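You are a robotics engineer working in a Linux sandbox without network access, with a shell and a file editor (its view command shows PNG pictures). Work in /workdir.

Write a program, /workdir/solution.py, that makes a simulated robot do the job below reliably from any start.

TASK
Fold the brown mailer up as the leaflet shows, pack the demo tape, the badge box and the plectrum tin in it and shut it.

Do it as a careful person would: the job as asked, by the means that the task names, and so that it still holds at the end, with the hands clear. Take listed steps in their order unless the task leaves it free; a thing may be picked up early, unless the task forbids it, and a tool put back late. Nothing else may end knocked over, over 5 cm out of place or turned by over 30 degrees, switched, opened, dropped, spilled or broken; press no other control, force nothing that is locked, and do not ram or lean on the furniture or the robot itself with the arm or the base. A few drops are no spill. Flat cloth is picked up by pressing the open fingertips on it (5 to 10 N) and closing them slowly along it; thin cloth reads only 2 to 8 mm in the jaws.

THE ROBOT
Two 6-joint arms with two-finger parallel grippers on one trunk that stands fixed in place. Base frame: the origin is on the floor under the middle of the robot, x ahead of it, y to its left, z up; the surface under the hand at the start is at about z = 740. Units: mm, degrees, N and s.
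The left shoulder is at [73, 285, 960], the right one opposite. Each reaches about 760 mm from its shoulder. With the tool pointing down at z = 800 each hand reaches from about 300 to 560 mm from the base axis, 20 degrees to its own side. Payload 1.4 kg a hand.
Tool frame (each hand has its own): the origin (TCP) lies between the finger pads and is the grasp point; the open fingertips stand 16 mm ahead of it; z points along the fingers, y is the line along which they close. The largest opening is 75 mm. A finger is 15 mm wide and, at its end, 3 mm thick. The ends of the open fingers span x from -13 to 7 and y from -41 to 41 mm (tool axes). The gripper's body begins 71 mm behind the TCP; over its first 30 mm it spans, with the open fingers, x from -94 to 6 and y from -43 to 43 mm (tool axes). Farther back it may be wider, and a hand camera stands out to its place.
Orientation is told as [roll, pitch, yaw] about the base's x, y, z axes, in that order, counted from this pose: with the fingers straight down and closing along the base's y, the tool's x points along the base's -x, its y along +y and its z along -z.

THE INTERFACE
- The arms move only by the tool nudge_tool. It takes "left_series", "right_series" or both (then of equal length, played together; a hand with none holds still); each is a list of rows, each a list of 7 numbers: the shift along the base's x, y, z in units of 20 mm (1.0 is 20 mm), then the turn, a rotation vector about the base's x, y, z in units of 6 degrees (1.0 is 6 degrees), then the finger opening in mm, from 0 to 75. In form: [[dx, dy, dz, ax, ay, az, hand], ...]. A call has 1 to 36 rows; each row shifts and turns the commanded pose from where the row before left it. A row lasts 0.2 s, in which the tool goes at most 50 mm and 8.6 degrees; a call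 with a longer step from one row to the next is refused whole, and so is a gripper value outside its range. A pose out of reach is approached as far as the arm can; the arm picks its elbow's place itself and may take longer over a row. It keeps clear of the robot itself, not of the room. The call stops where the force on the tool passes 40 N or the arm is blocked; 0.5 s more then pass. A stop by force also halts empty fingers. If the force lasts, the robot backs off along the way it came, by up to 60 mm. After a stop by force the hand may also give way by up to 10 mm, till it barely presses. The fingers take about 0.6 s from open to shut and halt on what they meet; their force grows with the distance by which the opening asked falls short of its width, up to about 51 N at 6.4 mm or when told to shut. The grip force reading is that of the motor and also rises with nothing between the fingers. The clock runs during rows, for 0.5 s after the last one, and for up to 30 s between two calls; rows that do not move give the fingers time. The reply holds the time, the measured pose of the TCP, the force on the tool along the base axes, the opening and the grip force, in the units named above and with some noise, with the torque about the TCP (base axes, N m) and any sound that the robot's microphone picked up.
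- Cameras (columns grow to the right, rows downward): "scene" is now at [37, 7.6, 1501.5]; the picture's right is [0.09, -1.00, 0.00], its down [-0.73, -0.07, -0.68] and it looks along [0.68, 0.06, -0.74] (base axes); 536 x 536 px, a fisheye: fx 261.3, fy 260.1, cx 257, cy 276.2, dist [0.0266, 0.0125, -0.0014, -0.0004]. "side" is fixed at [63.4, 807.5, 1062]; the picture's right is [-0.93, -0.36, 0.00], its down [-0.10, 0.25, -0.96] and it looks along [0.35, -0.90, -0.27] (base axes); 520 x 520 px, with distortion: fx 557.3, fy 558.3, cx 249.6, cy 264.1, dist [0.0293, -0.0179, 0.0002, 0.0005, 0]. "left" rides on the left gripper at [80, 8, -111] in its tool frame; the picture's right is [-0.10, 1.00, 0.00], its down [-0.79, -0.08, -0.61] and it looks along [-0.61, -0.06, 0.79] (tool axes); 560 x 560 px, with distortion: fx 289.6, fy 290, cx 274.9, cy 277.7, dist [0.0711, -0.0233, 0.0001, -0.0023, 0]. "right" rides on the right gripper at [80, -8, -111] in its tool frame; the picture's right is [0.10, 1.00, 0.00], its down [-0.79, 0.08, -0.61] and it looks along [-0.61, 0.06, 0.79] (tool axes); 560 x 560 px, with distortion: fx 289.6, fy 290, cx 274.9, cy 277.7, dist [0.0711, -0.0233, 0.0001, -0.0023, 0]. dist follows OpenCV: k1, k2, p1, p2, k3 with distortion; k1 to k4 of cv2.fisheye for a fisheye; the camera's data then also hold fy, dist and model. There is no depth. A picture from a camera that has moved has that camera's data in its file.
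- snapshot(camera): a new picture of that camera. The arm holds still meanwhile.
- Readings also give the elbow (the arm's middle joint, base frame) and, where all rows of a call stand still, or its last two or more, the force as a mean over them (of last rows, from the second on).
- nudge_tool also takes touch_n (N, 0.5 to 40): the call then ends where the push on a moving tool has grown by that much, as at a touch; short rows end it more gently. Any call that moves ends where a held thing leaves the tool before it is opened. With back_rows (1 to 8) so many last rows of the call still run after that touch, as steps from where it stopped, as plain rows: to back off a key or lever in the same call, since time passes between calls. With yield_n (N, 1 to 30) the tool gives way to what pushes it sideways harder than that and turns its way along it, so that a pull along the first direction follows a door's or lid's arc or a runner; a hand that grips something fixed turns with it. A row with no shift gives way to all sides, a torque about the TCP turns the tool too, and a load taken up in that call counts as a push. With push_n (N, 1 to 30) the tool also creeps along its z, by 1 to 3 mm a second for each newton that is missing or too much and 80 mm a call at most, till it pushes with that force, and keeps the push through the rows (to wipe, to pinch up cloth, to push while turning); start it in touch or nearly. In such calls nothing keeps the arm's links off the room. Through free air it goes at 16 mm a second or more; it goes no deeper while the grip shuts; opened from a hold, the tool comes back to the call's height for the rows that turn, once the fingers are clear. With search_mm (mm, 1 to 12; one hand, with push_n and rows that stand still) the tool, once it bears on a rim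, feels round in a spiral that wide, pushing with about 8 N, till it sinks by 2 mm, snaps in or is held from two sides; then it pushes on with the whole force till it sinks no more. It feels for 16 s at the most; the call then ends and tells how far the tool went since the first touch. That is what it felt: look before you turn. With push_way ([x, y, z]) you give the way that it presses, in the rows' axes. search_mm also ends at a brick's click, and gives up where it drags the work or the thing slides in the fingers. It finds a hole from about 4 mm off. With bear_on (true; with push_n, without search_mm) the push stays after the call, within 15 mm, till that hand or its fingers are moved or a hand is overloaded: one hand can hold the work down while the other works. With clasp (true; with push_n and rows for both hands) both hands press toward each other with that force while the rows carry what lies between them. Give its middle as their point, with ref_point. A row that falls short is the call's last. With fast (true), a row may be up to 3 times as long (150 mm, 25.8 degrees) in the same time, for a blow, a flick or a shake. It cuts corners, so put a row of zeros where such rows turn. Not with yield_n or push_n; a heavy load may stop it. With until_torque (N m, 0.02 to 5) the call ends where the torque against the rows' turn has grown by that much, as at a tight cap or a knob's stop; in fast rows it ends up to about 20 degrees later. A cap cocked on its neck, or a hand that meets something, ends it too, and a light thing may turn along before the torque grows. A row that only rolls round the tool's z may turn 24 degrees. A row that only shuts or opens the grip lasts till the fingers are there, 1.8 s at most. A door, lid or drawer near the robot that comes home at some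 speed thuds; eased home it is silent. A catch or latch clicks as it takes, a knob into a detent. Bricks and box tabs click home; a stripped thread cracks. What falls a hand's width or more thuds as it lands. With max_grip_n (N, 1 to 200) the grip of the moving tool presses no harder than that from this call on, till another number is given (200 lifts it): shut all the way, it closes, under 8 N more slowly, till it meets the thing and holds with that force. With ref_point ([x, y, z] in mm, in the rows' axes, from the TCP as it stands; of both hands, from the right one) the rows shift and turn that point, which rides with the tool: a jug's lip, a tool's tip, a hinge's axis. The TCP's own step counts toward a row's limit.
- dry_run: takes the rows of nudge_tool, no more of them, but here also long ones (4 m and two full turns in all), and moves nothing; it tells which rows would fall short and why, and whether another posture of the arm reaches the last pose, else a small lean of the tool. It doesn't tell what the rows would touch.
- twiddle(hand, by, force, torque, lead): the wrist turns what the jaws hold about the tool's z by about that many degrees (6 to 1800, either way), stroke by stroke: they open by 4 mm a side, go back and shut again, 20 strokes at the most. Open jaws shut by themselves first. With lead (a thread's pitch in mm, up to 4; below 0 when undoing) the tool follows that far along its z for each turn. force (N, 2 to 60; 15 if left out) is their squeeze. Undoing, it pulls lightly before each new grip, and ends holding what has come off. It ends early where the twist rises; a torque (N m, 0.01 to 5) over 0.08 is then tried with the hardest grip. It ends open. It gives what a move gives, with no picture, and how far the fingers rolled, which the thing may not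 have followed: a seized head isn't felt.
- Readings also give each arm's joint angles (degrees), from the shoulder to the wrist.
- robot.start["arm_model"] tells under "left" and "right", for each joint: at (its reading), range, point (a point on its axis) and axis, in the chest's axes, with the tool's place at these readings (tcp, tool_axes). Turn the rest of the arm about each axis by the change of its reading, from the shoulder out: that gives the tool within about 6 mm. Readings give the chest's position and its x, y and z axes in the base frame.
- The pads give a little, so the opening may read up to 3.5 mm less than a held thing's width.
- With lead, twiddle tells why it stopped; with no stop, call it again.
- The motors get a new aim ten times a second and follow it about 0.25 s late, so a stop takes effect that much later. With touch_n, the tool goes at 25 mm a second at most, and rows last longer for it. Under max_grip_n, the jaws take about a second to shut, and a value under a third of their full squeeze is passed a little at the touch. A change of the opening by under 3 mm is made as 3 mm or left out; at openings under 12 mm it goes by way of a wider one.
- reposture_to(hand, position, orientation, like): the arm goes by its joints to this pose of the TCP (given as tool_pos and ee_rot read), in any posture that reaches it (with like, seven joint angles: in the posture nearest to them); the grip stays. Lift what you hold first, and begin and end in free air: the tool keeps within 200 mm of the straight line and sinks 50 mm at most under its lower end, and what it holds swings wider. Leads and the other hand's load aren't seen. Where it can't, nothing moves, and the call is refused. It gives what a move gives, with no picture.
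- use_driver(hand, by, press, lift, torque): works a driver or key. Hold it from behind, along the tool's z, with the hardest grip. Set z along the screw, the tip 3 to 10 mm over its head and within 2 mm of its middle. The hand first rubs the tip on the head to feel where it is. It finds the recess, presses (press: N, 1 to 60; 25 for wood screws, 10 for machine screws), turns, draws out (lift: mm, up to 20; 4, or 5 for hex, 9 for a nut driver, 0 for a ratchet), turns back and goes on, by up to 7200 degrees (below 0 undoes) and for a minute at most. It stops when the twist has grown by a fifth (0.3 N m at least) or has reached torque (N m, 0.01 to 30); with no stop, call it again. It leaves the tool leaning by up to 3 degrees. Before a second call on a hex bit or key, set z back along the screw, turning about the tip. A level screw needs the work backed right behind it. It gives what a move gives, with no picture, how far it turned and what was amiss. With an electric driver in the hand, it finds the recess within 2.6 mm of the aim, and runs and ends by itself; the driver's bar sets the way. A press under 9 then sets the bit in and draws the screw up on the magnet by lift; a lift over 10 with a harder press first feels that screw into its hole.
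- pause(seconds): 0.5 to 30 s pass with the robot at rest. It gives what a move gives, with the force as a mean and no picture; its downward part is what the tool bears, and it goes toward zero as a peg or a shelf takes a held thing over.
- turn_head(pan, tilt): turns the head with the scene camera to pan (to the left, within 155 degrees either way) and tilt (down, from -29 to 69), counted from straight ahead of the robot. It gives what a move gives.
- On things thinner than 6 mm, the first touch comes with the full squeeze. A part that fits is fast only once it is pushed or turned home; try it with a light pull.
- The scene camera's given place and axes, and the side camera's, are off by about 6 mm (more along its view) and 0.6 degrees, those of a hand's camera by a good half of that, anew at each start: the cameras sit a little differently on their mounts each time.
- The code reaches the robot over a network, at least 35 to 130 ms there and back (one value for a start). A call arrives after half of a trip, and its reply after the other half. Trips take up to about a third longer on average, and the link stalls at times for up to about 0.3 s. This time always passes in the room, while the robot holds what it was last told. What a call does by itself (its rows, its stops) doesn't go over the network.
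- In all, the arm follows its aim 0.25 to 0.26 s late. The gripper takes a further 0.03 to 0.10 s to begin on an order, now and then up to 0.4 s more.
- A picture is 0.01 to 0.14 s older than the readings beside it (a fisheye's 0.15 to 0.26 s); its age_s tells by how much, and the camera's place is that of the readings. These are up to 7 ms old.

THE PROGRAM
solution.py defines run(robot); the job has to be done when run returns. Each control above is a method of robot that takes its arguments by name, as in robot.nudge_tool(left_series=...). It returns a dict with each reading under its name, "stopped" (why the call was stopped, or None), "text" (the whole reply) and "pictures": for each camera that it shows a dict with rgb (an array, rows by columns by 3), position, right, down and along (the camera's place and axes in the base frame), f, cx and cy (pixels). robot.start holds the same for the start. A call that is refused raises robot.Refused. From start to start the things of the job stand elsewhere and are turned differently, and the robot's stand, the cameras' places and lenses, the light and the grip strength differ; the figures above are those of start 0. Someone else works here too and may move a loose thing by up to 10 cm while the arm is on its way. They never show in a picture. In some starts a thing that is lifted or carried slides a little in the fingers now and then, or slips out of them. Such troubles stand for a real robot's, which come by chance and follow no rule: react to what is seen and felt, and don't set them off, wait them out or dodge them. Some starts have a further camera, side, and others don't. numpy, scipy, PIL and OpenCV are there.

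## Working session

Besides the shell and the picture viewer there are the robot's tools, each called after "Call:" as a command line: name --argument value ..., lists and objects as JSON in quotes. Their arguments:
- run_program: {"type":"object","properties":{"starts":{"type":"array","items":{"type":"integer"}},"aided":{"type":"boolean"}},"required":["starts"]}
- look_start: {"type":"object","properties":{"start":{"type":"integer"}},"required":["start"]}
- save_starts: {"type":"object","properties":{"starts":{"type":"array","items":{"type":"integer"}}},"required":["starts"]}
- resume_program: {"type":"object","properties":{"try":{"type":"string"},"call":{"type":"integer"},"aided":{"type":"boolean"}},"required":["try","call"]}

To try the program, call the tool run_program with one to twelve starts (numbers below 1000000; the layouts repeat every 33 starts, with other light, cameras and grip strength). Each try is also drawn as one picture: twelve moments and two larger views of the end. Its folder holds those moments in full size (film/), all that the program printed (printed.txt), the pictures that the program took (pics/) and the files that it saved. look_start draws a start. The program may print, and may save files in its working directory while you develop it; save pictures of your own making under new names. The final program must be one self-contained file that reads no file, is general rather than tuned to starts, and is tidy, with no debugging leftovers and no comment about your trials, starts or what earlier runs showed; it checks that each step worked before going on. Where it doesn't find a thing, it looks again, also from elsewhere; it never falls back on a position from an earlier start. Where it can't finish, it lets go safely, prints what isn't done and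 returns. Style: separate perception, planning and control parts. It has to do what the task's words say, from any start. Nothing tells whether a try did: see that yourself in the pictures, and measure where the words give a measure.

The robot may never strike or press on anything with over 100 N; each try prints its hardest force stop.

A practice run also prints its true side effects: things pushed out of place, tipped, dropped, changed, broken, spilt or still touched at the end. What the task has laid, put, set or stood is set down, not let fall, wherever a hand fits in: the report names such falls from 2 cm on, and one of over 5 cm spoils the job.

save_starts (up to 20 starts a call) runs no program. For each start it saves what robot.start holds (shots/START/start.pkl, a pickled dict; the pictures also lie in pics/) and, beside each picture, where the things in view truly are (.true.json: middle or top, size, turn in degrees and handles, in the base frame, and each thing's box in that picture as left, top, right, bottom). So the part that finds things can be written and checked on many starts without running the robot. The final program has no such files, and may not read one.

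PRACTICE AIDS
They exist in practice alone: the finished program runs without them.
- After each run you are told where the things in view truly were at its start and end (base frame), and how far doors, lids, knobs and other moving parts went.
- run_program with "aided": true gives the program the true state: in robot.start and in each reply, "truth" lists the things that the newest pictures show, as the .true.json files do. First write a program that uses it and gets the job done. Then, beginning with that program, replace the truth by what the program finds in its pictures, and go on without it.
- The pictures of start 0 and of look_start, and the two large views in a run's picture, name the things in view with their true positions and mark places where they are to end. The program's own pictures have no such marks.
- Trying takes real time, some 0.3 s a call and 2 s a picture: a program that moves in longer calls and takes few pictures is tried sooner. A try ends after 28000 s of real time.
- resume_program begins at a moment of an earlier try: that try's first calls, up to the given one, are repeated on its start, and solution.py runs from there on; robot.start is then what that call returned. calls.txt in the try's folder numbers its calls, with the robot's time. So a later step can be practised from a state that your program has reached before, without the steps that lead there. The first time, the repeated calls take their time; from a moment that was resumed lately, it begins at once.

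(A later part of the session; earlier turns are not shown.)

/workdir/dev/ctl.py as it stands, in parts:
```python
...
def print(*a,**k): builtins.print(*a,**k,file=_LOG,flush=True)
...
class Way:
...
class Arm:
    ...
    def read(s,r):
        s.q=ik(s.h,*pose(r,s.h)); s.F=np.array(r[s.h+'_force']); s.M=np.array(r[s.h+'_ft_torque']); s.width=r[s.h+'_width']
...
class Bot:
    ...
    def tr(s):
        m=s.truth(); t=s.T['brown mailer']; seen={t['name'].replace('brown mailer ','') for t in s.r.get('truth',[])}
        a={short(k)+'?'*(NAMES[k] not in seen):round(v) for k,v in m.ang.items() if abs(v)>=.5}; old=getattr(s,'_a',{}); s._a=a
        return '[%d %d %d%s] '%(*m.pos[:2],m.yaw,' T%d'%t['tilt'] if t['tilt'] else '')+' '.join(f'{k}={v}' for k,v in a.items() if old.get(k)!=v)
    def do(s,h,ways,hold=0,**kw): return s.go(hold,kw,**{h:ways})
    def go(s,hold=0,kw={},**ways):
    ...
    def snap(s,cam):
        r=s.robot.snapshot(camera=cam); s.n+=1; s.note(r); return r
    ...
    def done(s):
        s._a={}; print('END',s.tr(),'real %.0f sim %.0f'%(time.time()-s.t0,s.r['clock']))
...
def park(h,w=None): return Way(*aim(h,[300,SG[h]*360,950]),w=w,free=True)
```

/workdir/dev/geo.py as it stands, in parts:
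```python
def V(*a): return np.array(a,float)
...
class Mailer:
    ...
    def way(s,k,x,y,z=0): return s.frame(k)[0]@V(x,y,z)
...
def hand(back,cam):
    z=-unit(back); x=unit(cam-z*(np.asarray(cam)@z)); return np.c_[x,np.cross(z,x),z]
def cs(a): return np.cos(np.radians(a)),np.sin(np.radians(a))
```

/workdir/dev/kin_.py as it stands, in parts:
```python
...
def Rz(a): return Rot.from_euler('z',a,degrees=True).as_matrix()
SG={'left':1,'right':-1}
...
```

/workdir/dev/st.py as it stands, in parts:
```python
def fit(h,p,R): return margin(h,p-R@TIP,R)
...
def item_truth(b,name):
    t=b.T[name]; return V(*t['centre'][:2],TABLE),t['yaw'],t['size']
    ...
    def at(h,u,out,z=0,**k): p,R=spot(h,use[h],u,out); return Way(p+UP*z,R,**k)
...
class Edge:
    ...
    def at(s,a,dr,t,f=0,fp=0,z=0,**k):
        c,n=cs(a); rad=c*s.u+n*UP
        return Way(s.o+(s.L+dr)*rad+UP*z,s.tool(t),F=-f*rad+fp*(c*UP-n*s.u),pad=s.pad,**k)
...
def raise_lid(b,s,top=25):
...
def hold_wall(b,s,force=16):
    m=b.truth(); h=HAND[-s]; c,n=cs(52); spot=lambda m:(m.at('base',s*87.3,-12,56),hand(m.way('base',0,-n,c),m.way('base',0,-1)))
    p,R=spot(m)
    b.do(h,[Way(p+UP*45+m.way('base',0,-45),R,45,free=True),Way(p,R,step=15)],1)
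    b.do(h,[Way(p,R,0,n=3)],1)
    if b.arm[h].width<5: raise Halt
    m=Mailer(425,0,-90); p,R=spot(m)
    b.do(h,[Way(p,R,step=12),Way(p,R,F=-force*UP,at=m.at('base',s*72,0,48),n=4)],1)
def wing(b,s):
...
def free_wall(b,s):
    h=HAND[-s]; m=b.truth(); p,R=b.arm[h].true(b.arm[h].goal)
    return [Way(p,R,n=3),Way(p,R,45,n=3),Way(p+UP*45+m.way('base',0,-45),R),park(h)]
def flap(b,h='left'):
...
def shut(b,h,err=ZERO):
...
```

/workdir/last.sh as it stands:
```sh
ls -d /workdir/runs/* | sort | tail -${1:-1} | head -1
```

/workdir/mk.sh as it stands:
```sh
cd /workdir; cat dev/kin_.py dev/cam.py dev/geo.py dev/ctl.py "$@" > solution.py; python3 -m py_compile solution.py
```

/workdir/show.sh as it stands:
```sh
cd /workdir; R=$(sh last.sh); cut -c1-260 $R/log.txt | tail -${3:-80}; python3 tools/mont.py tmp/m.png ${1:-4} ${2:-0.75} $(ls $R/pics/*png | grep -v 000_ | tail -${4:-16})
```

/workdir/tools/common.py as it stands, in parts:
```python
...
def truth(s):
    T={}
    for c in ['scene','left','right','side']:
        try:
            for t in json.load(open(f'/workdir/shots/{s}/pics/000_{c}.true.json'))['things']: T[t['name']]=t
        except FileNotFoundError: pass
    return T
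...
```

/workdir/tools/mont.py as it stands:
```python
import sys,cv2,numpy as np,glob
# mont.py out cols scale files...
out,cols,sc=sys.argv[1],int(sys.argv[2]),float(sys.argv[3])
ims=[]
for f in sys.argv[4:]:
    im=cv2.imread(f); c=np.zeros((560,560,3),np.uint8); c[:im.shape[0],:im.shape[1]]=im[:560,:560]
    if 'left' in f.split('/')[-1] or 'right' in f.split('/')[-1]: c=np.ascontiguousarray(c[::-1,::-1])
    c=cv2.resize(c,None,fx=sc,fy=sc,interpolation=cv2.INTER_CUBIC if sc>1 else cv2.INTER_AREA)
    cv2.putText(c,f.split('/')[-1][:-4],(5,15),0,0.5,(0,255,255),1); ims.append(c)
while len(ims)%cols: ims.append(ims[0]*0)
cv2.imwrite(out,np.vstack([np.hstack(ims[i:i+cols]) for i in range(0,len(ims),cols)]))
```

```bash
cd /workdir; ls runs | tail -20; ls runs/051_start31 runs/051_start31/pics | head -60; cat tools/common.py tools/chk.py dev/flat.py; cat tmp/a.py
```

```text
046_start31
047_start31
048_start31
049_start31
050_start31
051_start31
052_start31
053_start31
054_start31
055_start31
056_start31
057_start31
058_start31
059_start31
060_start31
061_start31
062_start31
063_start31
064_start31
065_start31
runs/051_start31:
calls.txt
film
film.png
log.txt
pics
printed.txt
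solution.py
state.pkl

runs/051_start31/pics:
169_left.json
169_left.png
171_scene.json
171_scene.png
187_right.json
187_right.png
189_scene.json
189_scene.png
import pickle,json,sys,glob
exec(open('/workdir/dev/kin_.py').read()); exec(open('/workdir/dev/cam.py').read())
np.set_printoptions(precision=2,suppress=True,linewidth=200)
def loadpic(f):
    d=json.load(open(f[:-4]+'.json')); d['rgb']=cv2.imread(f)[:,:,::-1].copy(); return d
def truth(s):
    T={}
    for c in ['scene','left','right','side']:
        try:
            for t in json.load(open(f'/workdir/shots/{s}/pics/000_{c}.true.json'))['things']: T[t['name']]=t
        except FileNotFoundError: pass
    return T
def save(f,im): cv2.imwrite(f,np.ascontiguousarray(im[:,:,::-1]) if im.ndim==3 else im)
exec(open('/workdir/tools/common.py').read()); exec(open('/workdir/dev/geo.py').read())
from scipy.spatial import cKDTree
np.set_printoptions(precision=0,suppress=True,linewidth=200)
TIP=V(0,0,16)
def _box(lo,hi,d=7):
    ax=[np.linspace(a,b,int((b-a)/d)+2) for a,b in zip(lo,hi)]; G=np.stack(np.meshgrid(*ax,indexing='ij'),-1).reshape(-1,3)
    return G[(np.isclose(G,lo)|np.isclose(G,hi)).any(1)]
def _cyl(a,b,r,d=10):
    a,b=V(*a),V(*b); z=unit(b-a); x=unit(np.cross(z,[.3,.5,.8])); y=np.cross(z,x)
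    t=np.linspace(0,2*np.pi,int(6.3*r/d)+1); ring=r*(np.outer(np.cos(t),x)+np.outer(np.sin(t),y))
    return np.concatenate([a+(b-a)*u+ring for u in np.linspace(0,1,int(np.linalg.norm(b-a)/d)+2)]+[a+ring/2,b+ring/2])
_F=[]
for z in np.arange(16,-59,-3.):
    x0=np.interp(-z,[-16,28,42,48],[-6,-50,-75,-95]); t=3+(16-z)*21/66
    for x in np.linspace(x0,6,int((6-x0)/4)+2): _F+=[(x,0,z),(x,t*np.interp(x,[-95,-40,6],[.5,1,1]),z)]
_F=np.array(_F)
_B=np.concatenate([_box((-97,-47,-85),(8,47,-58)),_box((-94,-20,-112),(-72,20,-85)),_cyl((-44,0,-85),(-44,0,-195),30)])
_C=np.concatenate([_box((73,-20,-137),(103,20,-107)),_cyl((-14,0,-124),(75,0,-124),7,6)])
def cloud(h,p,R,w=0,t=TIP):
    p=p-R@t; q=ik(h,p,R)
    out={'fing':np.r_[_F+[0,w/2,0],_F*[1,-1,1]-[0,w/2,0]]@R.T+p,'body':_B@R.T+p,'cam':_C@R.T+p}
    if q is not None:
        P=fk(h,q,True)[2]; a=Rz(-SG[h]*q[0])@Ry(q[1]+q[2]+q[3])@[-1,0,0]
        out['wrist']=np.r_[_cyl(P[3]+35*a,P[3]+100*a,35),_cyl(P[2],P[3],35)]; out['arm']=_cyl(P[1],P[2],42,16)
    return out,q
def pdist(m,k,P):
    R,p=m.frame(k); L=(P-p)@R; poly=np.array(PANELS[k][3],float); a=poly; e=np.roll(poly,-1,0)-a
    d=L[:,None,:2]-a; u=np.clip((d*e).sum(-1)/(e*e).sum(-1),0,1); dist=np.linalg.norm(d-u[...,None]*e,axis=-1).min(1)
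    cr=((a[:,1]>L[:,None,1])!=((a+e)[:,1]>L[:,None,1]))&(L[:,None,0]<a[:,0]+e[:,0]*d[...,1]/(e[:,1]+1e-12))
    dist[cr.sum(1)%2==1]=0
    return np.hypot(dist,L[:,2]).min()-1.35
def check(label,h,p,R,m=None,w=0,t=TIP,skip=(),other=None,lim=14):
    c,q=cloud(h,p,R,w,t); s=f'{label:>10} {h[0]} mg{margin(h,p-R@t,R):4.0f} q{q} '
    for n,P in c.items():
        z=P[:,2].min()-740
        if z<lim and n!='fing': s+=f' {n}-table:{z:.0f}'
        pl=np.linalg.norm(np.maximum(np.c_[P[:,0]-172,abs(P[:,1])-400,P[:,2]-850],0),axis=1).min()
        if pl<25: s+=f' {n}-platf:{pl:.0f}'
        if m:
            for k in PANELS:
                if n=='fing' and k in skip: continue
                d=pdist(m,k,P)
                if d<lim: s+=f' {n}-{k if isinstance(k,str) else k[0]+"+-"[k[1]<0]}:{d:.0f}'
        if other is not None:
            for n2,P2 in other.items():
                d=cKDTree(P2).query(P)[0].min()
                if d<25: s+=f' {n}/{n2}:{d:.0f}'
    print(s); return c
def draw(scenes,f='/workdir/tmp/m.png',S=.8):
    cols=[]
    for m,cl in scenes:
        col=[]
        for A in (V(0,-1,0,-1,0,0),V(0,-1,0,0,0,-1),V(1,0,0,0,0,-1)):
            A=A.reshape(2,3); im=np.full((300,380,3),255,np.uint8); o=m.pos+[0,0,110]
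            px=lambda P:np.int32((P-o)@A.T*S*.7+[190,150])
            for c,colr in zip(cl,((200,0,0),(0,0,200))):
                for P in c.values():
                    u=px(P); u=u[(u>=0).all(1)&(u<[380,300]).all(1)]; im[u[:,1],u[:,0]]=colr
            for k in PANELS: cv2.polylines(im,[px(np.array([m.at(k,*v) for v in PANELS[k][3]]))],True,(0,140,0),1)
            col.append(im)
        cols.append(np.vstack(col))
    save(f,np.hstack(cols))
from scipy.optimize import least_squares
HALF=[(0,-119.7),(6.7,-122.6),(9.5,-129.5),(86.3,-129.5),(87.5,-128),(114.3,-125.8),(139.5,-112),(139.5,-64.3),(135.8,-60.3),(88,-60.3),(88,-58),(164,-58),(164.5,-54.2),(242.5,-51),(242.5,-41),(244.5,-38.5),(244.5,-21),(242.5,-19),(242.5,19),(244.5,21),(244.5,38.5),(242.5,41),(242.5,51),(164.5,54.2),(164,58),(88,58),(88,60.3),(135.8,60.3),(139.5,64.3),(139.5,112),(114.3,126),(87.5,128.5),(86,130.5),(79,131),(79,133.8),(90,135.5),(100,139),(111,146),(122.5,155.8),(133.8,168.8),(142.6,180.5),(142.6,212),(81.3,232.5),(80.5,240),(75.2,240.5),(75,282.5),(70,297),(60,303),(52,304.2),(0,304.2)]
POLY=np.array(HALF+[(-x,y) for x,y in HALF[::-1]][1:-1],float)
def _samples():
    pts=[];nrm=[]
    for a,b in zip(POLY,np.roll(POLY,-1,0)):
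        L=np.linalg.norm(b-a)
        if L<9: continue
        for t in np.arange(3,L-2,4):
            p=a+(b-a)*t/L
            if 85<abs(p[0])<142 and 54<abs(p[1])<61: continue
            if abs(p[0])<100 and 125<p[1]<140: continue
            pts.append(p); d=(b-a)/L; nrm.append([d[1],-d[0]])
    return np.array(pts),np.array(nrm)
PTS,NRM=_samples()
def fitcam(c,B,o,keep=None,ranges=(25,20,12,6,3,3)):
    pts,nrm=(PTS,NRM) if keep is None else (PTS[keep(PTS)],NRM[keep(PTS)])
    im=cv2.GaussianBlur(c.rgb.astype(np.float32),(0,0),0.6)
    br=(im[...,0]-im[...,2])/(im.sum(-1)+60); lum=im.mean(-1)
    dark=0.5*np.percentile(lum,80)
    p0,Rr=c.p.copy(),c.R.copy()
    x=np.zeros(6)
    def setp(x): c.p=p0+x[:3]; c.R=Rot.from_rotvec(x[3:]/57.3).as_matrix()@Rr
    W=lambda q,z=0: np.concatenate([q,np.zeros(q.shape[:-1]+(1,))+z],-1)@B.T+o
    for rng in ranges:
        uv0=c.project(W(pts)); n=c.project(W(pts+nrm[:,::-1]*[1,-1]))-uv0; n=n[:,::-1]*[1,-1]; n/=np.linalg.norm(n,axis=1)[:,None]+1e-9
        n*=np.sign((n*(c.project(W(pts+nrm))-uv0)).sum(1))[:,None]
        t=np.arange(-rng-4,rng+4.1,0.5)
        uv=(uv0[:,None]+n[:,None]*t[None,:,None]).astype(np.float32)
        v=cv2.remap(br,uv[...,0],uv[...,1],1); l=cv2.remap(lum,uv[...,0],uv[...,1],1)
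        g=v[:,:-4]-v[:,4:]; g=np.where((l[:,:-4]>dark)&(np.roll(l,-12,1)[:,:-4]>dark),g,0); k=g.argmax(1); i=np.arange(len(k))
        ok=(g.max(1)>0.015)&(uv.min((1,2))>2)&(uv.max((1,2))<558)
        kk=np.clip(k,1,g.shape[1]-2); a,b_,d=g[i,kk-1],g[i,kk],g[i,kk+1]; sub=np.clip((a-d)/(2*(a-2*b_+d)-1e-9),-.5,.5)
        e=(uv[i,k+2]+n*sub[:,None]*.5)[ok]
        def res(x):
            setp(x)
            return np.r_[((c.project(W(pts[ok]))-e)*n[ok]).sum(1),x[:3]/10,x[3:]/5]
        r=least_squares(res,x,loss='cauchy',f_scale=max(rng/8,.5)); x=r.x; setp(x)
    g=abs(r.fun[:-6])<1.2; c.obs=(pts[ok][g],n[ok][g],e[g])
    return x,int((abs(r.fun[:-6])<1).sum()),int(ok.sum())
def truepose(b,h,B,o,keep=None):
    r=b.snap(h); c=Cam(r['pictures'][h]); p0,R0_=c.p.copy(),c.R.copy()
    x,n,m=fitcam(c,B,o+[0,0,2.7],keep)
    p,R=b.pose(h); D=c.R@R0_.T
    return c.p+D@(p-p0),D@R,n,m
exec(open('tools/common.py').read()); exec(open('dev/flat.py').read())
np.set_printoptions(precision=1,suppress=True,linewidth=200,formatter={'float':'{:5.2f}'.format})
def grav(h,q):
    p,R,P=fk(h,q,True); s=SG[h]; W=P[3]
    coms=[(P[0]+P[1])/2,(P[1]+P[2])/2,(P[2]+P[3])/2,W+R@[0,0,70]]; ms=[1.4,1.0,0.5,1.0]
    n=Rz(-s*q[0])@[0,1,0]; a5=Rz(-s*q[0])@Ry(q[1]+q[2]+q[3])@[-s,0,0]
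    t=[0]
    for j in range(3): t.append(sum(np.cross(coms[k]-P[j],[0,0,-9.81*ms[k]])@n for k in range(j,4))/1000)
    t.append(np.cross(coms[3]-W,[0,0,-9.81])@a5/1000); t.append(0)
    return np.array(t)
def jac(h,q):
    p,R=fk(h,q); J=np.zeros((6,6))
    for j in range(6):
        d=np.zeros(6); d[j]=1e-3; p2,R2=fk(h,q+d); J[:3,j]=(p2-p)/1000/np.radians(1e-3); J[3:,j]=Rot.from_matrix(R2@R.T).as_rotvec()/np.radians(1e-3)
    return J
TAU=[];DQ=[];DIR=[];G=[]
for f in sorted(glob.glob('runs/010*/rec.pkl')):
  rec=pickle.load(open(f,'rb'))
  for h in SG:
    D=[]
    for e in rec:
        if e['h']!=h: continue
        m=e['m'];r=e['r'];B=Rz(m['yaw']); o=np.array([*m['centre'][:2],742.7])
        c=Cam(e['pic']); p0,R0_=c.p.copy(),c.R.copy()
        x,n,k=fitcam(c,B,o,ranges=(35,25,20,12,6,3,3))
        p=np.array(r[h+'_tool_pos']);R=Rot.from_euler('xyz',r[h+'_ee_rot'],degrees=True).as_matrix()@R0
        q=ik(h,p,R); qc=ik(h,*e['cmd']); q0=ik(h,*e['c0'])
        D.append((c,q,np.clip((qc-q0)/2,-1,1),grav(h,q),R.T@(p0-p),R.T@R0_,c.p.copy(),c.R.copy()))
        TAU.append(jac(h,q).T@np.r_[r[h+'_force'],r[h+'_ft_torque']]); DQ.append(qc-q); DIR.append(qc-q0); G.append(grav(h,q))
    qm=np.mean([d[1] for d in D],0)
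    def place(x,d,dq=0):
        c,q,dr,g,cp,cR=d[:6]
        p,R=fk(h,q+x[:6]-x[6:12]*dr+np.r_[0,x[12:16],0]*g+x[25:31]*(q-qm)/57.3+x[31:37]*((q-qm)/57.3)**2+dq)
        c.p=p+R@(cp+x[16:19]); c.R=R@Rot.from_rotvec(x[19:22]/57.3).as_matrix()@cR
        return p,R
    def res(x):
        out=[x[:6]/3,x[6:12]/1,x[12:16]/.5,x[16:19]/3,x[19:22]/.3,x[22:25]/.3,x[25:37]/2]
        for d in D:
            place(x,d); c=d[0]; P,n,e=c.obs
            Wp=np.c_[P,0*P[:,0]]@(B@Rz(x[24])).T+o+[x[22],x[23],0]
            out.append(((c.project(Wp[::3])-e[::3])*n[::3]).sum(1)/2)
        return np.concatenate(out)
    r=least_squares(res,np.zeros(37),loss='soft_l1'); x=r.x
    print(f,h,'rms px',2*r.fun[37:].std()); print(' off',x[:6],'back',x[6:12],'\n sag',x[12:16],'cam',x[16:22],'blank',x[22:25],'\n gain',x[25:31],'quad',x[31:])
TAU,DQ,DIR,G=map(np.array,(TAU,DQ,DIR,G))
for j in range(6):
    k=abs(DIR[:,j])>3; s=np.sign(DIR[k,j])
    a=np.linalg.lstsq(np.c_[s,s*0+1,s*abs(G[k,j])],DQ[k,j],rcond=None)[0]
    print(j,'kp',np.polyfit(np.radians(DQ[:,j]),TAU[:,j],1),'corr',np.corrcoef(DQ[:,j],TAU[:,j])[0,1].round(2),'lag',(DQ[k,j]*s).mean().round(2),(DQ[k,j]*s).std().round(2),a)
```

View /workdir/start0/pics/000_scene.png

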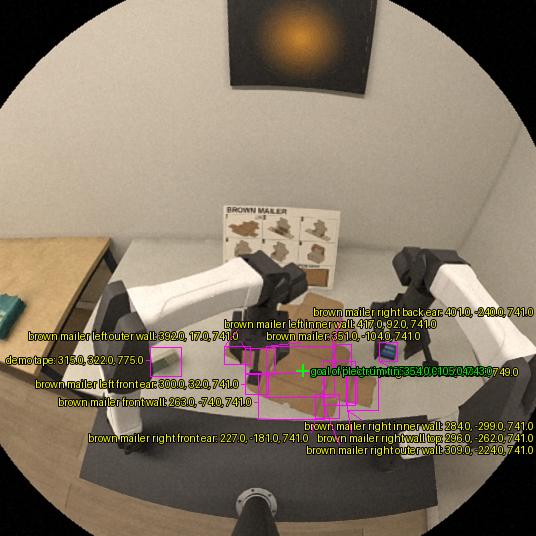

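```bash
cd /workdir; python3 tools/mont.py tmp/m.png 2 1 runs/051_start31/pics/187_right.png runs/051_start31/pics/189_scene.png; tail -5 runs/051_start31/log.txt; tail -4 runs/051_start31/calls.txt | cut -c1-200; python3 - <<'E'
exec(open('tools/common.py').read())
T=truth(31)
for k,v in T.items():
    if 'mailer ' not in k: print(k,v)
print(T['brown mailer lid'])
E
```

```text
146 r(81,19,95) F(1,0,-1) e(1,0,-0) r(0,-0,-0) w29.4 [390 1 -88] back?=89 inner+=92 wing+=-1  
[390 1 -88] 
148 r(358,-105,208) F(-1,-0,-2) e(-0,-3,-0) r(-0,0,-0) w29.4 l(-362,-82,206) F(-0,-2,-0) e(0,-4,-2) r(0,0,0) w34.7 [390 1 -88] bear+?=90 inner-=98 wing-=-1  
[390 1 -88] 
END [390 1 -88] front?=87 back?=89 lid?=-44 fear+=90 bear+?=90 outer+=90 top+=87 inner+=92 wing+=-1 fear-=90 bear-=90 outer-=90 top-=81 inner-=98 wing-=-1 real 97 sim 392
146 387.9 s nudge_tool
147 387.9 s snapshot
148 391.7 s nudge_tool
149 391.7 s snapshot
brown mailer {'name': 'brown mailer', 'centre': [425.0, -23.0, 741.0], 'size': [181.0, 113.0, 3.0], 'yaw': -86.0, 'tilt': 0, 'foot_top_z': [740.0, 743.0], 'box': [247, 308, 347, 351]}
demo tape {'name': 'demo tape', 'centre': [535.0, 317.0, 775.0], 'size': [110.0, 17.0, 70.0], 'yaw': -55.0, 'tilt': 0, 'foot_top_z': [740.0, 810.0], 'box': [109, 327, 131, 405]}
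badge box {'name': 'badge box', 'centre': [358.0, -341.0, 749.0], 'size': [58.0, 50.0, 18.0], 'yaw': 90.0, 'tilt': 0, 'foot_top_z': [740.0, 758.0], 'box': [381, 275, 414, 293]}
plectrum tin {'name': 'plectrum tin', 'centre': [563.0, -209.0, 748.0], 'size': [62.0, 42.0, 17.0], 'yaw': 96.0, 'tilt': 0, 'foot_top_z': [740.0, 757.0], 'box': [265, 278, 293, 294]}Traceback (most recent call last):
  File "<stdin>", line 5, in <module>
KeyError: 'brown mailer lid'
```

View /workdir/tmp/m.png

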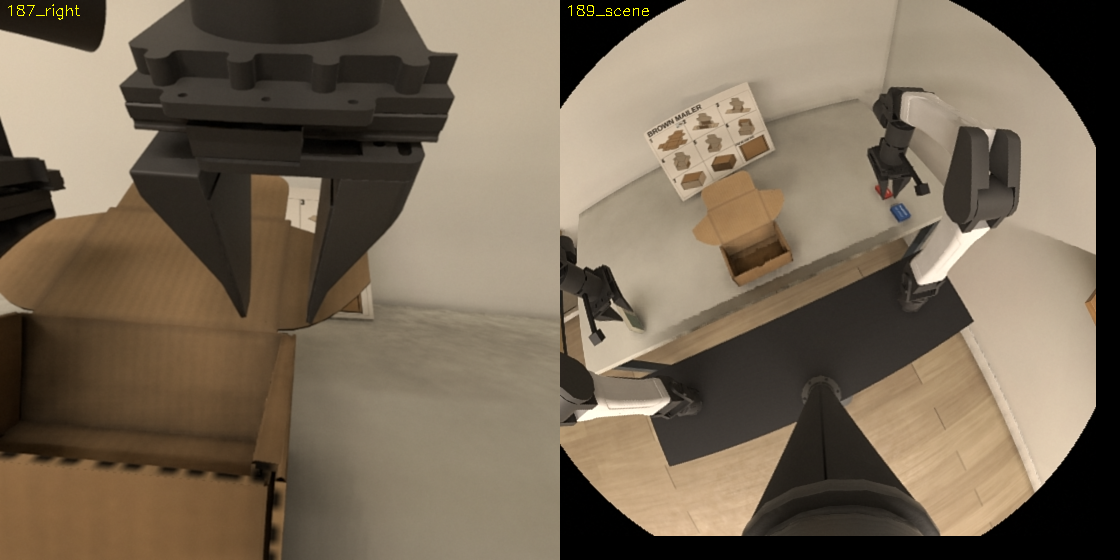

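```bash
cd /workdir; cat >> dev/st.py <<'E'
def pack(b,h,name,xy,along,lean,depth,w):
    m=b.truth(); p,yaw,size=item_truth(b,name); z=size[2]-depth
    c,n=cs(lean); Rb=hand(m.way('base',n*along[0],n*along[1],c),m.way('base',*along)); to=m.at('base',*xy,CARD/2+z); p=p+UP*z
    a=np.degrees(np.arctan2(*m.way('base',*along)[1::-1]))
    Ra=max((Rz(yaw-a+f)@Rb for f in (0,180)),key=lambda R:min(fit(h,p,R),fit(h,p+UP*100,R)))
    print(name,p,yaw,fit(h,p,Ra),fit(h,to,Rb))
    b.do(h,[Way(p+UP*90,Ra,75,free=True),Way(p+UP*20,Ra),Way(p,Ra,step=8)],2)
    b.do(h,[Way(p,Ra,0,n=1)],max_grip_n=25)
    b.do(h,[Way(p+UP*120,Ra),Way(to+UP*120,Rb,free=True),Way(to+UP*90,Rb)],1); b.snap(h)
    b.do(h,[Way(to+UP*15,Rb,step=15),Way(to,Rb,step=5),Way(to,Rb,F=-UP,n=2)],2); b.snap(h)
    b.do(h,[Way(to,Rb,w,n=4),Way(to+UP*110,Rb,step=15)],max_grip_n=200); b.snap(h)
    m=b.truth(); t=b.T[name]; print(name,(V(*t['centre'])-m.pos)@m.R,t['yaw']-m.yaw,t['tilt'])
E
cat > dev/e8.py <<'E'
def run(robot):
    b=Bot(robot)
    try: job(b)
    except Halt: b.snap('left'); b.snap('right'); b.snap('scene')
    b.done()
def job(b):
    b.snap('scene'); print(b.tr())
    pack(b,'right','badge box',(29,-16),(0,-1),15,12,58)
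    pack(b,'right','plectrum tin',(-30,-15),(0,-1),15,12,50)
    b.do('right',[park('right')])
    pack(b,'left','demo tape',(0,31),(-1,0),18,22,27)
    b.do('left',[park('left')]); b.snap('scene')
    hold_wall(b,1); b.snap('scene'); raise_lid(b,-1,14); wing(b,-1)
    b.go(right=free_wall(b,1),left=[park('left')]); b.snap('scene')
    hold_wall(b,-1); b.snap('scene'); wing(b,1)
    b.do('right',[park('right')])
    flap(b,'right')
    b.go(left=free_wall(b,-1),right=[park('right')]); b.snap('scene')
    shut(b,'right')
E
sh mk.sh dev/st.py dev/e8.py
```

```text
(no output)
```

Call:
resume_program --try "051_start31" --call 148 --aided true

```text
start 31: the program ran to its end; ended at 453 s after 32 calls; force stops 0; side effects: mo box on the floor; picture: runs/066_start31/film.png
truly, at the start (base frame, mm): brown mailer middle [425.0, -23.0, 741.0], turned -86.0 degrees; demo tape middle [535.0, 317.0, 775.0], turned -55.0 degrees; brown mailer inside top [429.0, -23.0, 743.0], turned -86.0 degrees; badge box middle [358.0, -341.0, 749.0], turned 90.0 degrees; plectrum tin middle [563.0, -209.0, 748.0], turned 96.0 degrees; brown mailer left front ear middle [326.0, 82.0, 741.0], turned to -0.0 degrees (shut 90.0, open 0.0); brown mailer left outer wall middle [416.0, 104.0, 741.0], turned to -0.0 degrees (shut 90.0, open 0.0); brown mailer left wall top middle [413.0, 144.0, 741.0], turned to 0.0 degrees (shut 90.0, open 0.0); brown mailer front wall middle [333.0, -30.0, 741.0], turned to -0.0 degrees (shut 90.0, open 0.0); brown mailer left inner wall middle [410.0, 183.0, 741.0], turned to 0.0 degrees (shut 90.0, open 0.0); brown mailer right front ear middle [342.0, -142.0, 741.0], turned to -0.0 degrees (shut 90.0, open 0.0); brown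 mailer right inner wall middle [441.0, -229.0, 741.0], turned to 0.0 degrees (shut 90.0, open 0.0); brown mailer right wall top middle [438.0, -190.0, 741.0], turned to 0.0 degrees (shut 90.0, open 0.0); brown mailer right outer wall middle [435.0, -150.0, 741.0], turned to -0.0 degrees (shut 90.0, open 0.0); brown mailer left back ear middle [508.0, 96.0, 741.0], turned to 0.0 degrees (shut 90.0, open 0.0); brown mailer back wall middle [518.0, -16.0, 741.0], turned to -0.0 degrees (shut 90.0, open 0.0)
truly, at the end (base frame, mm): brown mailer middle [214.0, -125.0, 49.0], turned -128.0 degrees; demo tape middle [418.0, 7.0, 775.0], turned -85.0 degrees; brown mailer inside top [216.0, -128.0, 46.0], turned -128.0 degrees; badge box middle [212.0, -164.0, 32.0], turned 142.0 degrees; plectrum tin middle [240.0, -126.0, 34.0], turned -38.0 degrees
truly, parts that move: brown mailer left front ear turns from 90 (shut) to 0 (open) degrees: -0 at the start, -27.9 to 152.1 on the way, 89.5 at the end; brown mailer left outer wall turns from 90 (shut) to 0 (open) degrees: -0 at the start, -2.7 to 90.3 on the way, 89.7 at the end; brown mailer left wall top turns from 90 (shut) to 0 (open) degrees: 0 at the start, -0.6 to 97.4 on the way, 81.4 at the end; brown mailer front wall turns from 90 (shut) to 0 (open) degrees: -0 at the start, -0 to 147.3 on the way, 89.1 at the end; brown mailer left inner wall turns from 90 (shut) to 0 (open) degrees: 0 at the start, -0.1 to 112.5 on the way, 98 at the end; brown mailer right front ear turns from 90 (shut) to 0 (open) degrees: -0 at the start, -27.9 to 152.4 on the way, 89.5 at the end; brown mailer right inner wall turns from 90 (shut) to 0 (open) degrees: 0 at the start, -0.1 to 105.8 on the way, 92.1 at the end; brown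 mailer right wall top turns from 90 (shut) to 0 (open) degrees: 0 at the start, -0.5 to 99.2 on the way, 87.2 at the end
```

```bash
cd /workdir; sh show.sh 4 0.6 45 12
```

```text
resumed /workdir/runs/051_start31/state.pkl 148
[390 1 -88] front?=87 back?=89 lid?=-44 fear+=90 bear+?=90 outer+=90 top+=87 inner+=92 wing+=-1 fear-=90 bear-=90 outer-=90 top-=81 inner-=98 wing-=-1
badge box [ 341. -495.  746.] -180.0 53.852026597215115 59.918560845720705
150 r(493,-69,3) F(0,0,0) e(-1,-2,-1) r(-0,0,-0) w74.7 [390 1 -88] front=89 wing+?=-1  
151 r(492,-69,3) F(-1,-0,1) e(-2,-3,-2) r(-0,0,-0) w48.7 [390 1 -88]   
152 r(26,-17,97) F(0,0,1) e(-3,-1,-1) r(-0,0,-0) w48.7 [390 1 -88] back=89 lid=-43 bear+=90 wing+=-1 fear-?=90 bear-?=90 outer-?=90 wing-?=-1  
154 r(27,-19,5) F(1,-0,2) e(-2,-2,-3) r(-0,-0,-0) w48.7 [390 1 -88] lid?=-43 wing+?=-1 fear-=90 bear-=90 outer-=90 top-?=81  
156 r(28,-19,114) F(1,-1,-1) e(-1,-3,-3) r(-0,-0,-0) w57.7 [390 1 -88] lid=-43 wing+=-1 fear-?=90 bear-?=90 outer-?=90 top-=81  
badge box [ 28.3 -21.   10.6] -90.0 0
plectrum tin [ 445. -492.  745.] 0.0 60.532381618493574 52.20328791545519
158 r(493,35,4) F(-1,1,0) e(-1,-2,0) r(-0,0,0) w74.7 [390 1 -88] back?=89 lid?=-43 fear+?=90 inner+?=92 fear-=90 bear-=90 outer-=90 wing-=-1  
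159 r(493,34,2) F(0,0,2) e(-2,-3,-2) r(-0,0,0) w41.2 [390 1 -88]   
160 r(-28,-16,96) F(0,0,0) e(-4,-3,-1) r(-0,0,-0) w41.2 [388 7 -86] back=89 lid=-43 fear+=90 bear+?=90 outer+?=90 inner+=92 wing+?=-1 wing-?=-1  
162 r(-28,-16,6) F(0,-0,4) e(-4,-3,-1) r(-0,0,-0) w41.2 [388 7 -86] lid?=-43 bear+=90 outer+=90 top+?=87  
164 r(-27,-15,112) F(0,-0,-0) e(-2,-3,-4) r(-0,-0,-0) w50.2 [388 7 -86] lid=-43 fear+?=90 bear+?=90 outer+?=90 top+=87 wing-=-1  
plectrum tin [-27.3 -17.1   9.6] 88.0 0
166 r(357,-113,209) F(0,1,0) e(-3,0,1) r(0,0,0) w50.2 [388 7 -86] front?=89 back?=89 lid?=-43 fear+=90 outer+=90 wing+=-1  
demo tape [377. 469. 788.] 21.0 56.126903488369905 47.016148798112
167 l(-463,19,45) F(0,-1,0) e(-1,-2,-1) r(0,-0,-0) w74.7 [388 7 -86] bear+=90 inner-?=98  
168 l(-463,19,44) F(-0,1,-0) e(-1,-2,-3) r(-0,-0,-0) w16.7 [388 7 -86]   
169 l(-133,113,138) F(-1,1,1) e(-1,2,-1) r(0,0,0) w16.7 [299 -114 -94] back=91 lid=-33 fear+?=90 bear+?=90 outer+?=90 inner+?=92 inner-=98 wing-=0  
171 l(-126,173,45) F(-2,0,-0) e(-1,-1,-4) r(0,0,-0) w16.7 [264 -139 -82] lid=-70 wing-=-2  
173 l(-191,185,156) F(-1,-2,-0) e(1,-3,-3) r(-0,0,-1) w26.7 [177 -107 -110 T26] back?=91 lid?=-70 top+?=87 wing+?=-1 fear-?=90 bear-?=90 outer-?=90 top-?=81 inner-?=98 wing-?=-2  ['heard: thud, thud']
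demo tape [-211.8  149.1   33.6] 32.0 0
175 l(-434,-232,208) F(-0,1,0) e(1,-1,-1) r(0,-0,-0) w26.7 [214 -125 -128 T59]   
177 r(59,-16,123) F(1,1,1) e(-28,-4,67) r(-27,-24,-7) w45.3 [214 -125 -128 T59]   ['CAM', array([ 14.4, -89.6, 812.3]), " as far as the arm can: row 11 (row 11: the arm would meet the robot's body; short by 10.0 mm and 3.0 degrees)"]
END [214 -125 -128 T59] front?=89 back?=91 lid?=-70 fear+?=90 bear+?=90 outer+?=90 top+?=87 inner+?=92 wing+?=-1 fear-?=90 bear-?=90 outer-?=90 top-?=81 inner-?=98 wing-?=-2 real 84 sim 453
```

View /workdir/tmp/m.png

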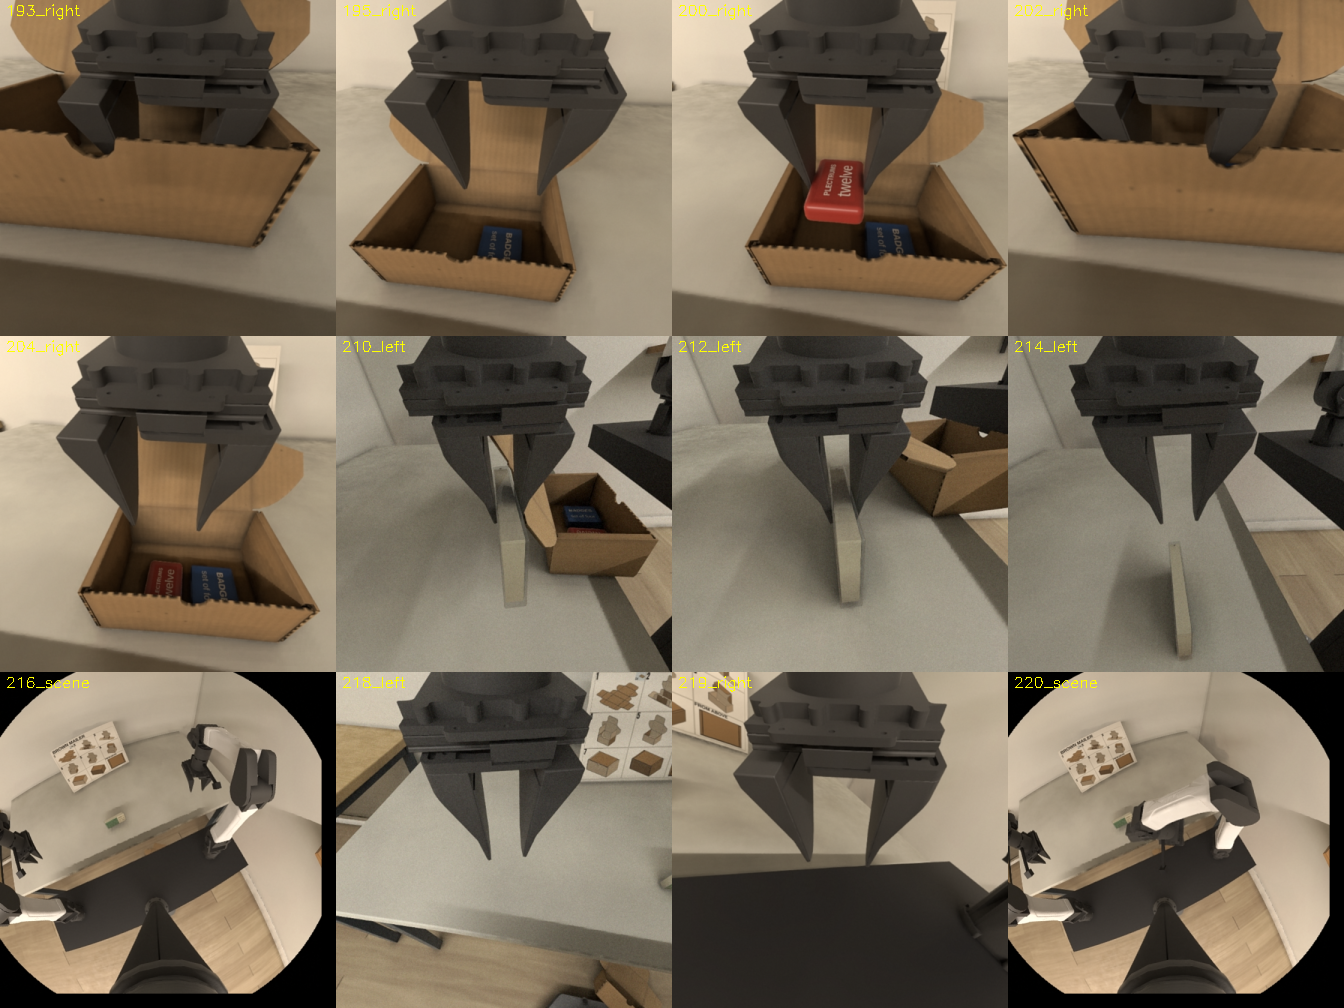

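```bash
cd /workdir; python3 - <<'E'
s=open('dev/st.py').read()
s=s.replace("[Way(p+UP*120,Ra),Way(to+UP*120,Rb,free=True),Way(to+UP*90,Rb)],1); b.snap(h)","[Way(p+UP*120,Ra),Way(to+UP*115+m.way('base',-SG[h]*200,-20-xy[1]),Rb),Way(to+UP*115+m.way('base',0,-20-xy[1]),Rb),Way(to+UP*90,Rb)],1); b.snap(h)")
s=s.replace("Way(to+UP*110,Rb,step=15)],max_grip_n=200); b.snap(h)","Way(to+UP*110,Rb,step=15)],max_grip_n=200); b.snap(h); b.do(h,[Way(to+UP*140+m.way('base',-SG[h]*200,-20-xy[1]),Rb)])")
open('dev/st.py','w').write(s)
E
sh mk.sh dev/st.py dev/e8.py
```

```text
(no output)
```

Call:
resume_program --try "051_start31" --call 148 --aided true

```text
start 31: the program ran to its end; ended at 459 s after 35 calls; force stops 0; side effects: none; picture: runs/067_start31/film.png
truly, at the start (base frame, mm): brown mailer middle [425.0, -23.0, 741.0], turned -86.0 degrees; demo tape middle [535.0, 317.0, 775.0], turned -55.0 degrees; brown mailer inside top [429.0, -23.0, 743.0], turned -86.0 degrees; badge box middle [358.0, -341.0, 749.0], turned 90.0 degrees; plectrum tin middle [563.0, -209.0, 748.0], turned 96.0 degrees; brown mailer left front ear middle [326.0, 82.0, 741.0], turned to -0.0 degrees (shut 90.0, open 0.0); brown mailer left outer wall middle [416.0, 104.0, 741.0], turned to -0.0 degrees (shut 90.0, open 0.0); brown mailer left wall top middle [413.0, 144.0, 741.0], turned to 0.0 degrees (shut 90.0, open 0.0); brown mailer front wall middle [333.0, -30.0, 741.0], turned to -0.0 degrees (shut 90.0, open 0.0); brown mailer left inner wall middle [410.0, 183.0, 741.0], turned to 0.0 degrees (shut 90.0, open 0.0); brown mailer right front ear middle [342.0, -142.0, 741.0], turned to -0.0 degrees (shut 90.0, open 0.0); brown mailer right inner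 wall middle [441.0, -229.0, 741.0], turned to 0.0 degrees (shut 90.0, open 0.0); brown mailer right wall top middle [438.0, -190.0, 741.0], turned to 0.0 degrees (shut 90.0, open 0.0); brown mailer right outer wall middle [435.0, -150.0, 741.0], turned to -0.0 degrees (shut 90.0, open 0.0); brown mailer left back ear middle [508.0, 96.0, 741.0], turned to 0.0 degrees (shut 90.0, open 0.0); brown mailer back wall middle [518.0, -16.0, 741.0], turned to -0.0 degrees (shut 90.0, open 0.0)
truly, at the end (base frame, mm): brown mailer middle [388.0, 0.0, 741.0], turned -87.0 degrees; demo tape middle [414.0, -2.0, 778.0], turned -87.0 degrees; brown mailer inside top [392.0, 0.0, 743.0], turned -87.0 degrees; badge box middle [371.0, -31.0, 752.0], turned -177.0 degrees; plectrum tin middle [368.0, 30.0, 751.0], turned 3.0 degrees; brown mailer right wall top middle [392.0, -88.0, 815.0], turned to 87.3 degrees (shut 90.0, open 0.0); brown mailer right front ear middle [360.0, -89.0, 777.0], turned to 89.5 degrees (shut 90.0, open 0.0); brown mailer right outer wall middle [392.0, -91.0, 778.0], turned to 89.6 degrees (shut 90.0, open 0.0); brown mailer right inner wall middle [392.0, -84.0, 779.0], turned to 92.1 degrees (shut 90.0, open 0.0); brown mailer front wall middle [331.0, -3.0, 778.0], turned to 89.1 degrees (shut 90.0, open 0.0); brown mailer right lid wing middle [489.0, -103.0, 853.0], turned to -1.2 degrees (shut 90.0, open 0.0); brown mailer back wall middle [446.0, 2.0, 778.0], turned to 88.9 degrees (shut 90.0, open 0.0); brown mailer lid middle [484.0, 4.0, 854.0], turned to -43.1 degrees (shut 90.0, open 0.0); brown mailer left wall top middle [385.0, 87.0, 815.0], turned to 81.3 degrees (shut 90.0, open 0.0); brown mailer left inner wall middle [385.0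, 84.0, 780.0], turned to 98.1 degrees (shut 90.0, open 0.0); brown mailer left outer wall middle [384.0, 91.0, 778.0], turned to 89.7 degrees (shut 90.0, open 0.0)
truly, parts that move: brown mailer left front ear turns from 90 (shut) to 0 (open) degrees: -0 at the start, -0 to 89.5 on the way, 89.5 at the end; brown mailer left outer wall turns from 90 (shut) to 0 (open) degrees: -0 at the start, -0 to 89.7 on the way, 89.7 at the end; brown mailer left wall top turns from 90 (shut) to 0 (open) degrees: 0 at the start, 0 to 81.3 on the way, 81.3 at the end; brown mailer front wall turns from 90 (shut) to 0 (open) degrees: -0 at the start, -0 to 89.1 on the way, 89.1 at the end; brown mailer left inner wall turns from 90 (shut) to 0 (open) degrees: 0 at the start, 0 to 98.1 on the way, 98.1 at the end; brown mailer right front ear turns from 90 (shut) to 0 (open) degrees: -0 at the start, -0 to 89.5 on the way, 89.5 at the end; brown mailer right inner wall turns from 90 (shut) to 0 (open) degrees: 0 at the start, 0 to 92.1 on the way, 92.1 at the end; brown mailer right wall top turns from 90 (shut) to 0 (open) degrees: 0 at the start, 0 to 87.3 on the way, 87.3 at the end
```

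```bash
cd /workdir; sh show.sh 4 0.55 200 12 | cut -c1-170 | tail -95
```

```text
resumed /workdir/runs/051_start31/state.pkl 148
[390 1 -88] front?=87 back?=89 lid?=-44 fear+=90 bear+?=90 outer+=90 top+=87 inner+=92 wing+=-1 fear-=90 bear-=90 outer-=90 top-=81 inner-=98 wing-=-1
badge box [ 341. -495.  746.] -180.0 53.852026597215115 59.918560845720705
150 r(492,-68,3) F(0,0,0) e(-2,-2,-1) r(-0,0,0) w74.7 [390 1 -88] front=89 wing+?=-1  
151 r(491,-69,1) F(-1,-0,0) e(-3,-3,-3) r(-0,0,-0) w48.7 [390 1 -88]   
152 r(29,-16,95) F(1,0,0) e(0,-0,-2) r(0,0,-0) w48.7 [390 1 -88] back=89 lid=-43 wing+=-1 bear-?=90 outer-?=90 wing-?=-1  
154 r(30,-17,4) F(-0,-0,0) e(1,-1,-4) r(-0,-0,-0) w48.7 [390 1 -88] wing+?=-1 outer-=90  
156 r(29,-15,114) F(-0,-0,-1) e(1,-1,-3) r(-0,-0,-0) w57.7 [388 0 -87] wing+=-1 outer-?=90  
158 r(225,-23,147) F(-2,1,-1) e(-3,-1,-1) r(-0,0,-0) w57.7 [388 0 -87] fear-?=90 inner-?=98 wing-=-1  
badge box [ 30.1 -18.6  10.6] -90.0 0
plectrum tin [ 445. -492.  745.] 0.0 60.532381618493574 52.89617548428508
159 r(493,29,4) F(0,0,-0) e(-1,-2,1) r(-0,0,0) w74.7 [388 0 -87] back?=89 lid?=-43 fear-=90 outer-=90 inner-=98  
160 r(493,29,3) F(1,1,1) e(-1,-2,-1) r(-0,0,0) w41.2 [388 0 -87]   
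161 r(-30,-18,93) F(0,-0,0) e(-0,-3,-4) r(-0,-0,-0) w41.2 [388 0 -87] back=89 lid=-43 outer+?=90 wing+?=-1  
163 r(-32,-16,6) F(-1,-0,3) e(-2,-1,-0) r(-0,0,-0) w41.2 [388 0 -87] outer+=90 wing-?=-1  
165 r(-30,-16,113) F(1,-1,-1) e(0,-1,-3) r(-0,-0,-0) w50.2 [388 0 -87] fear+?=90 wing-=-1  
167 r(165,-18,148) F(-1,2,0) e(-5,2,1) r(0,0,0) w50.2 [388 0 -87] fear+=90 wing+=-1 fear-?=90 outer-?=90 wing-?=-1  
plectrum tin [-31.  -18.4   9.6] 90.0 0
168 r(352,-109,208) F(0,-0,-2) e(-3,-2,-1) r(0,0,0) w50.2 [388 0 -87] back?=89 lid?=-43 fear-=90 outer-=90 wing-=-1  
demo tape [377. 469. 788.] 21.0 56.126903488369905 46.09348518512404
169 l(-470,10,45) F(-0,-0,1) e(-1,-3,-2) r(-0,-0,-0) w74.7 [388 0 -87]   
170 l(-469,10,44) F(0,0,1) e(-0,-4,-3) r(-0,-0,-0) w16.7 [388 0 -87]   
171 l(-3,28,136) F(-2,-3,-2) e(-3,-3,-3) r(-0,1,-0) w16.7 [388 0 -87] back=89 lid=-43 fear+?=90 outer+?=90 fear-?=90  
173 l(-2,28,46) F(0,-1,1) e(-2,-3,-3) r(-0,0,-0) w16.7 [388 0 -87] bear+=90 outer+=90 wing+?=-1 fear-=90 wing-?=-1  
175 l(-2,30,157) F(-1,-1,-2) e(-2,-1,-2) r(-0,0,-0) w26.7 [388 0 -87] bear+?=90 outer+?=90 inner+?=92 wing+=-1 fear-?=90 bear-=90 wing-=-1  
177 l(-199,-20,190) F(1,1,-1) e(1,-0,1) r(-0,-0,-0) w26.7 [388 0 -87] inner+=92 wing+?=-1 fear-=90 bear-?=90  
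demo tape [ 3.4 25.9 36.6] 0.0 0
178 l(-364,-70,209) F(0,1,0) e(0,-1,-0) r(0,0,-0) w26.7 [388 0 -87] front?=89 back?=89 lid?=-43 fear+=90 bear+=90 outer+=90 wing+=-1  
180 r(95,-55,102) F(-1,1,-0) e(8,-43,46) r(-2,-1,-1) w45.3 [388 0 -87] front=89 back=89 lid=-43 outer-?=90 inner-?=98 wing-?=-1  ['CAM', array([180.7, -96.4, 851. ]), "ed
END [388 0 -87] front=89 back=89 lid=-43 fear+=90 bear+=90 outer+=90 top+=87 inner+=92 wing+=-1 fear-=90 bear-?=90 outer-?=90 top-=81 inner-?=98 wing-?=-1 real 98 sim 459
```

View /workdir/tmp/m.png

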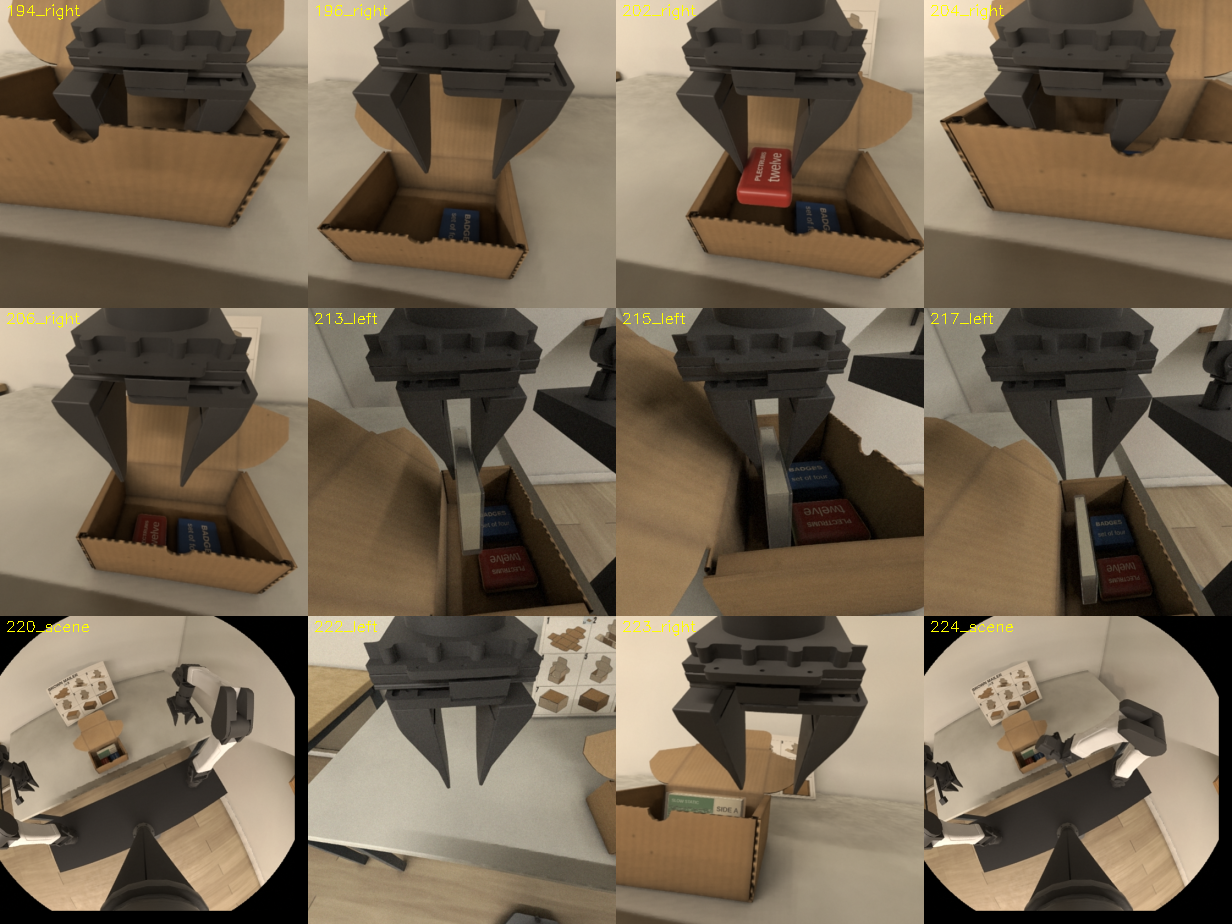

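```bash
cd /workdir; sed -i "s/    pack(b,'right','badge box'/    move_box(b,425,0,-90); b.snap('scene')\n    pack(b,'right','badge box'/" dev/e8.py; sh mk.sh dev/st.py dev/e8.py
```

```text
(no output)
```

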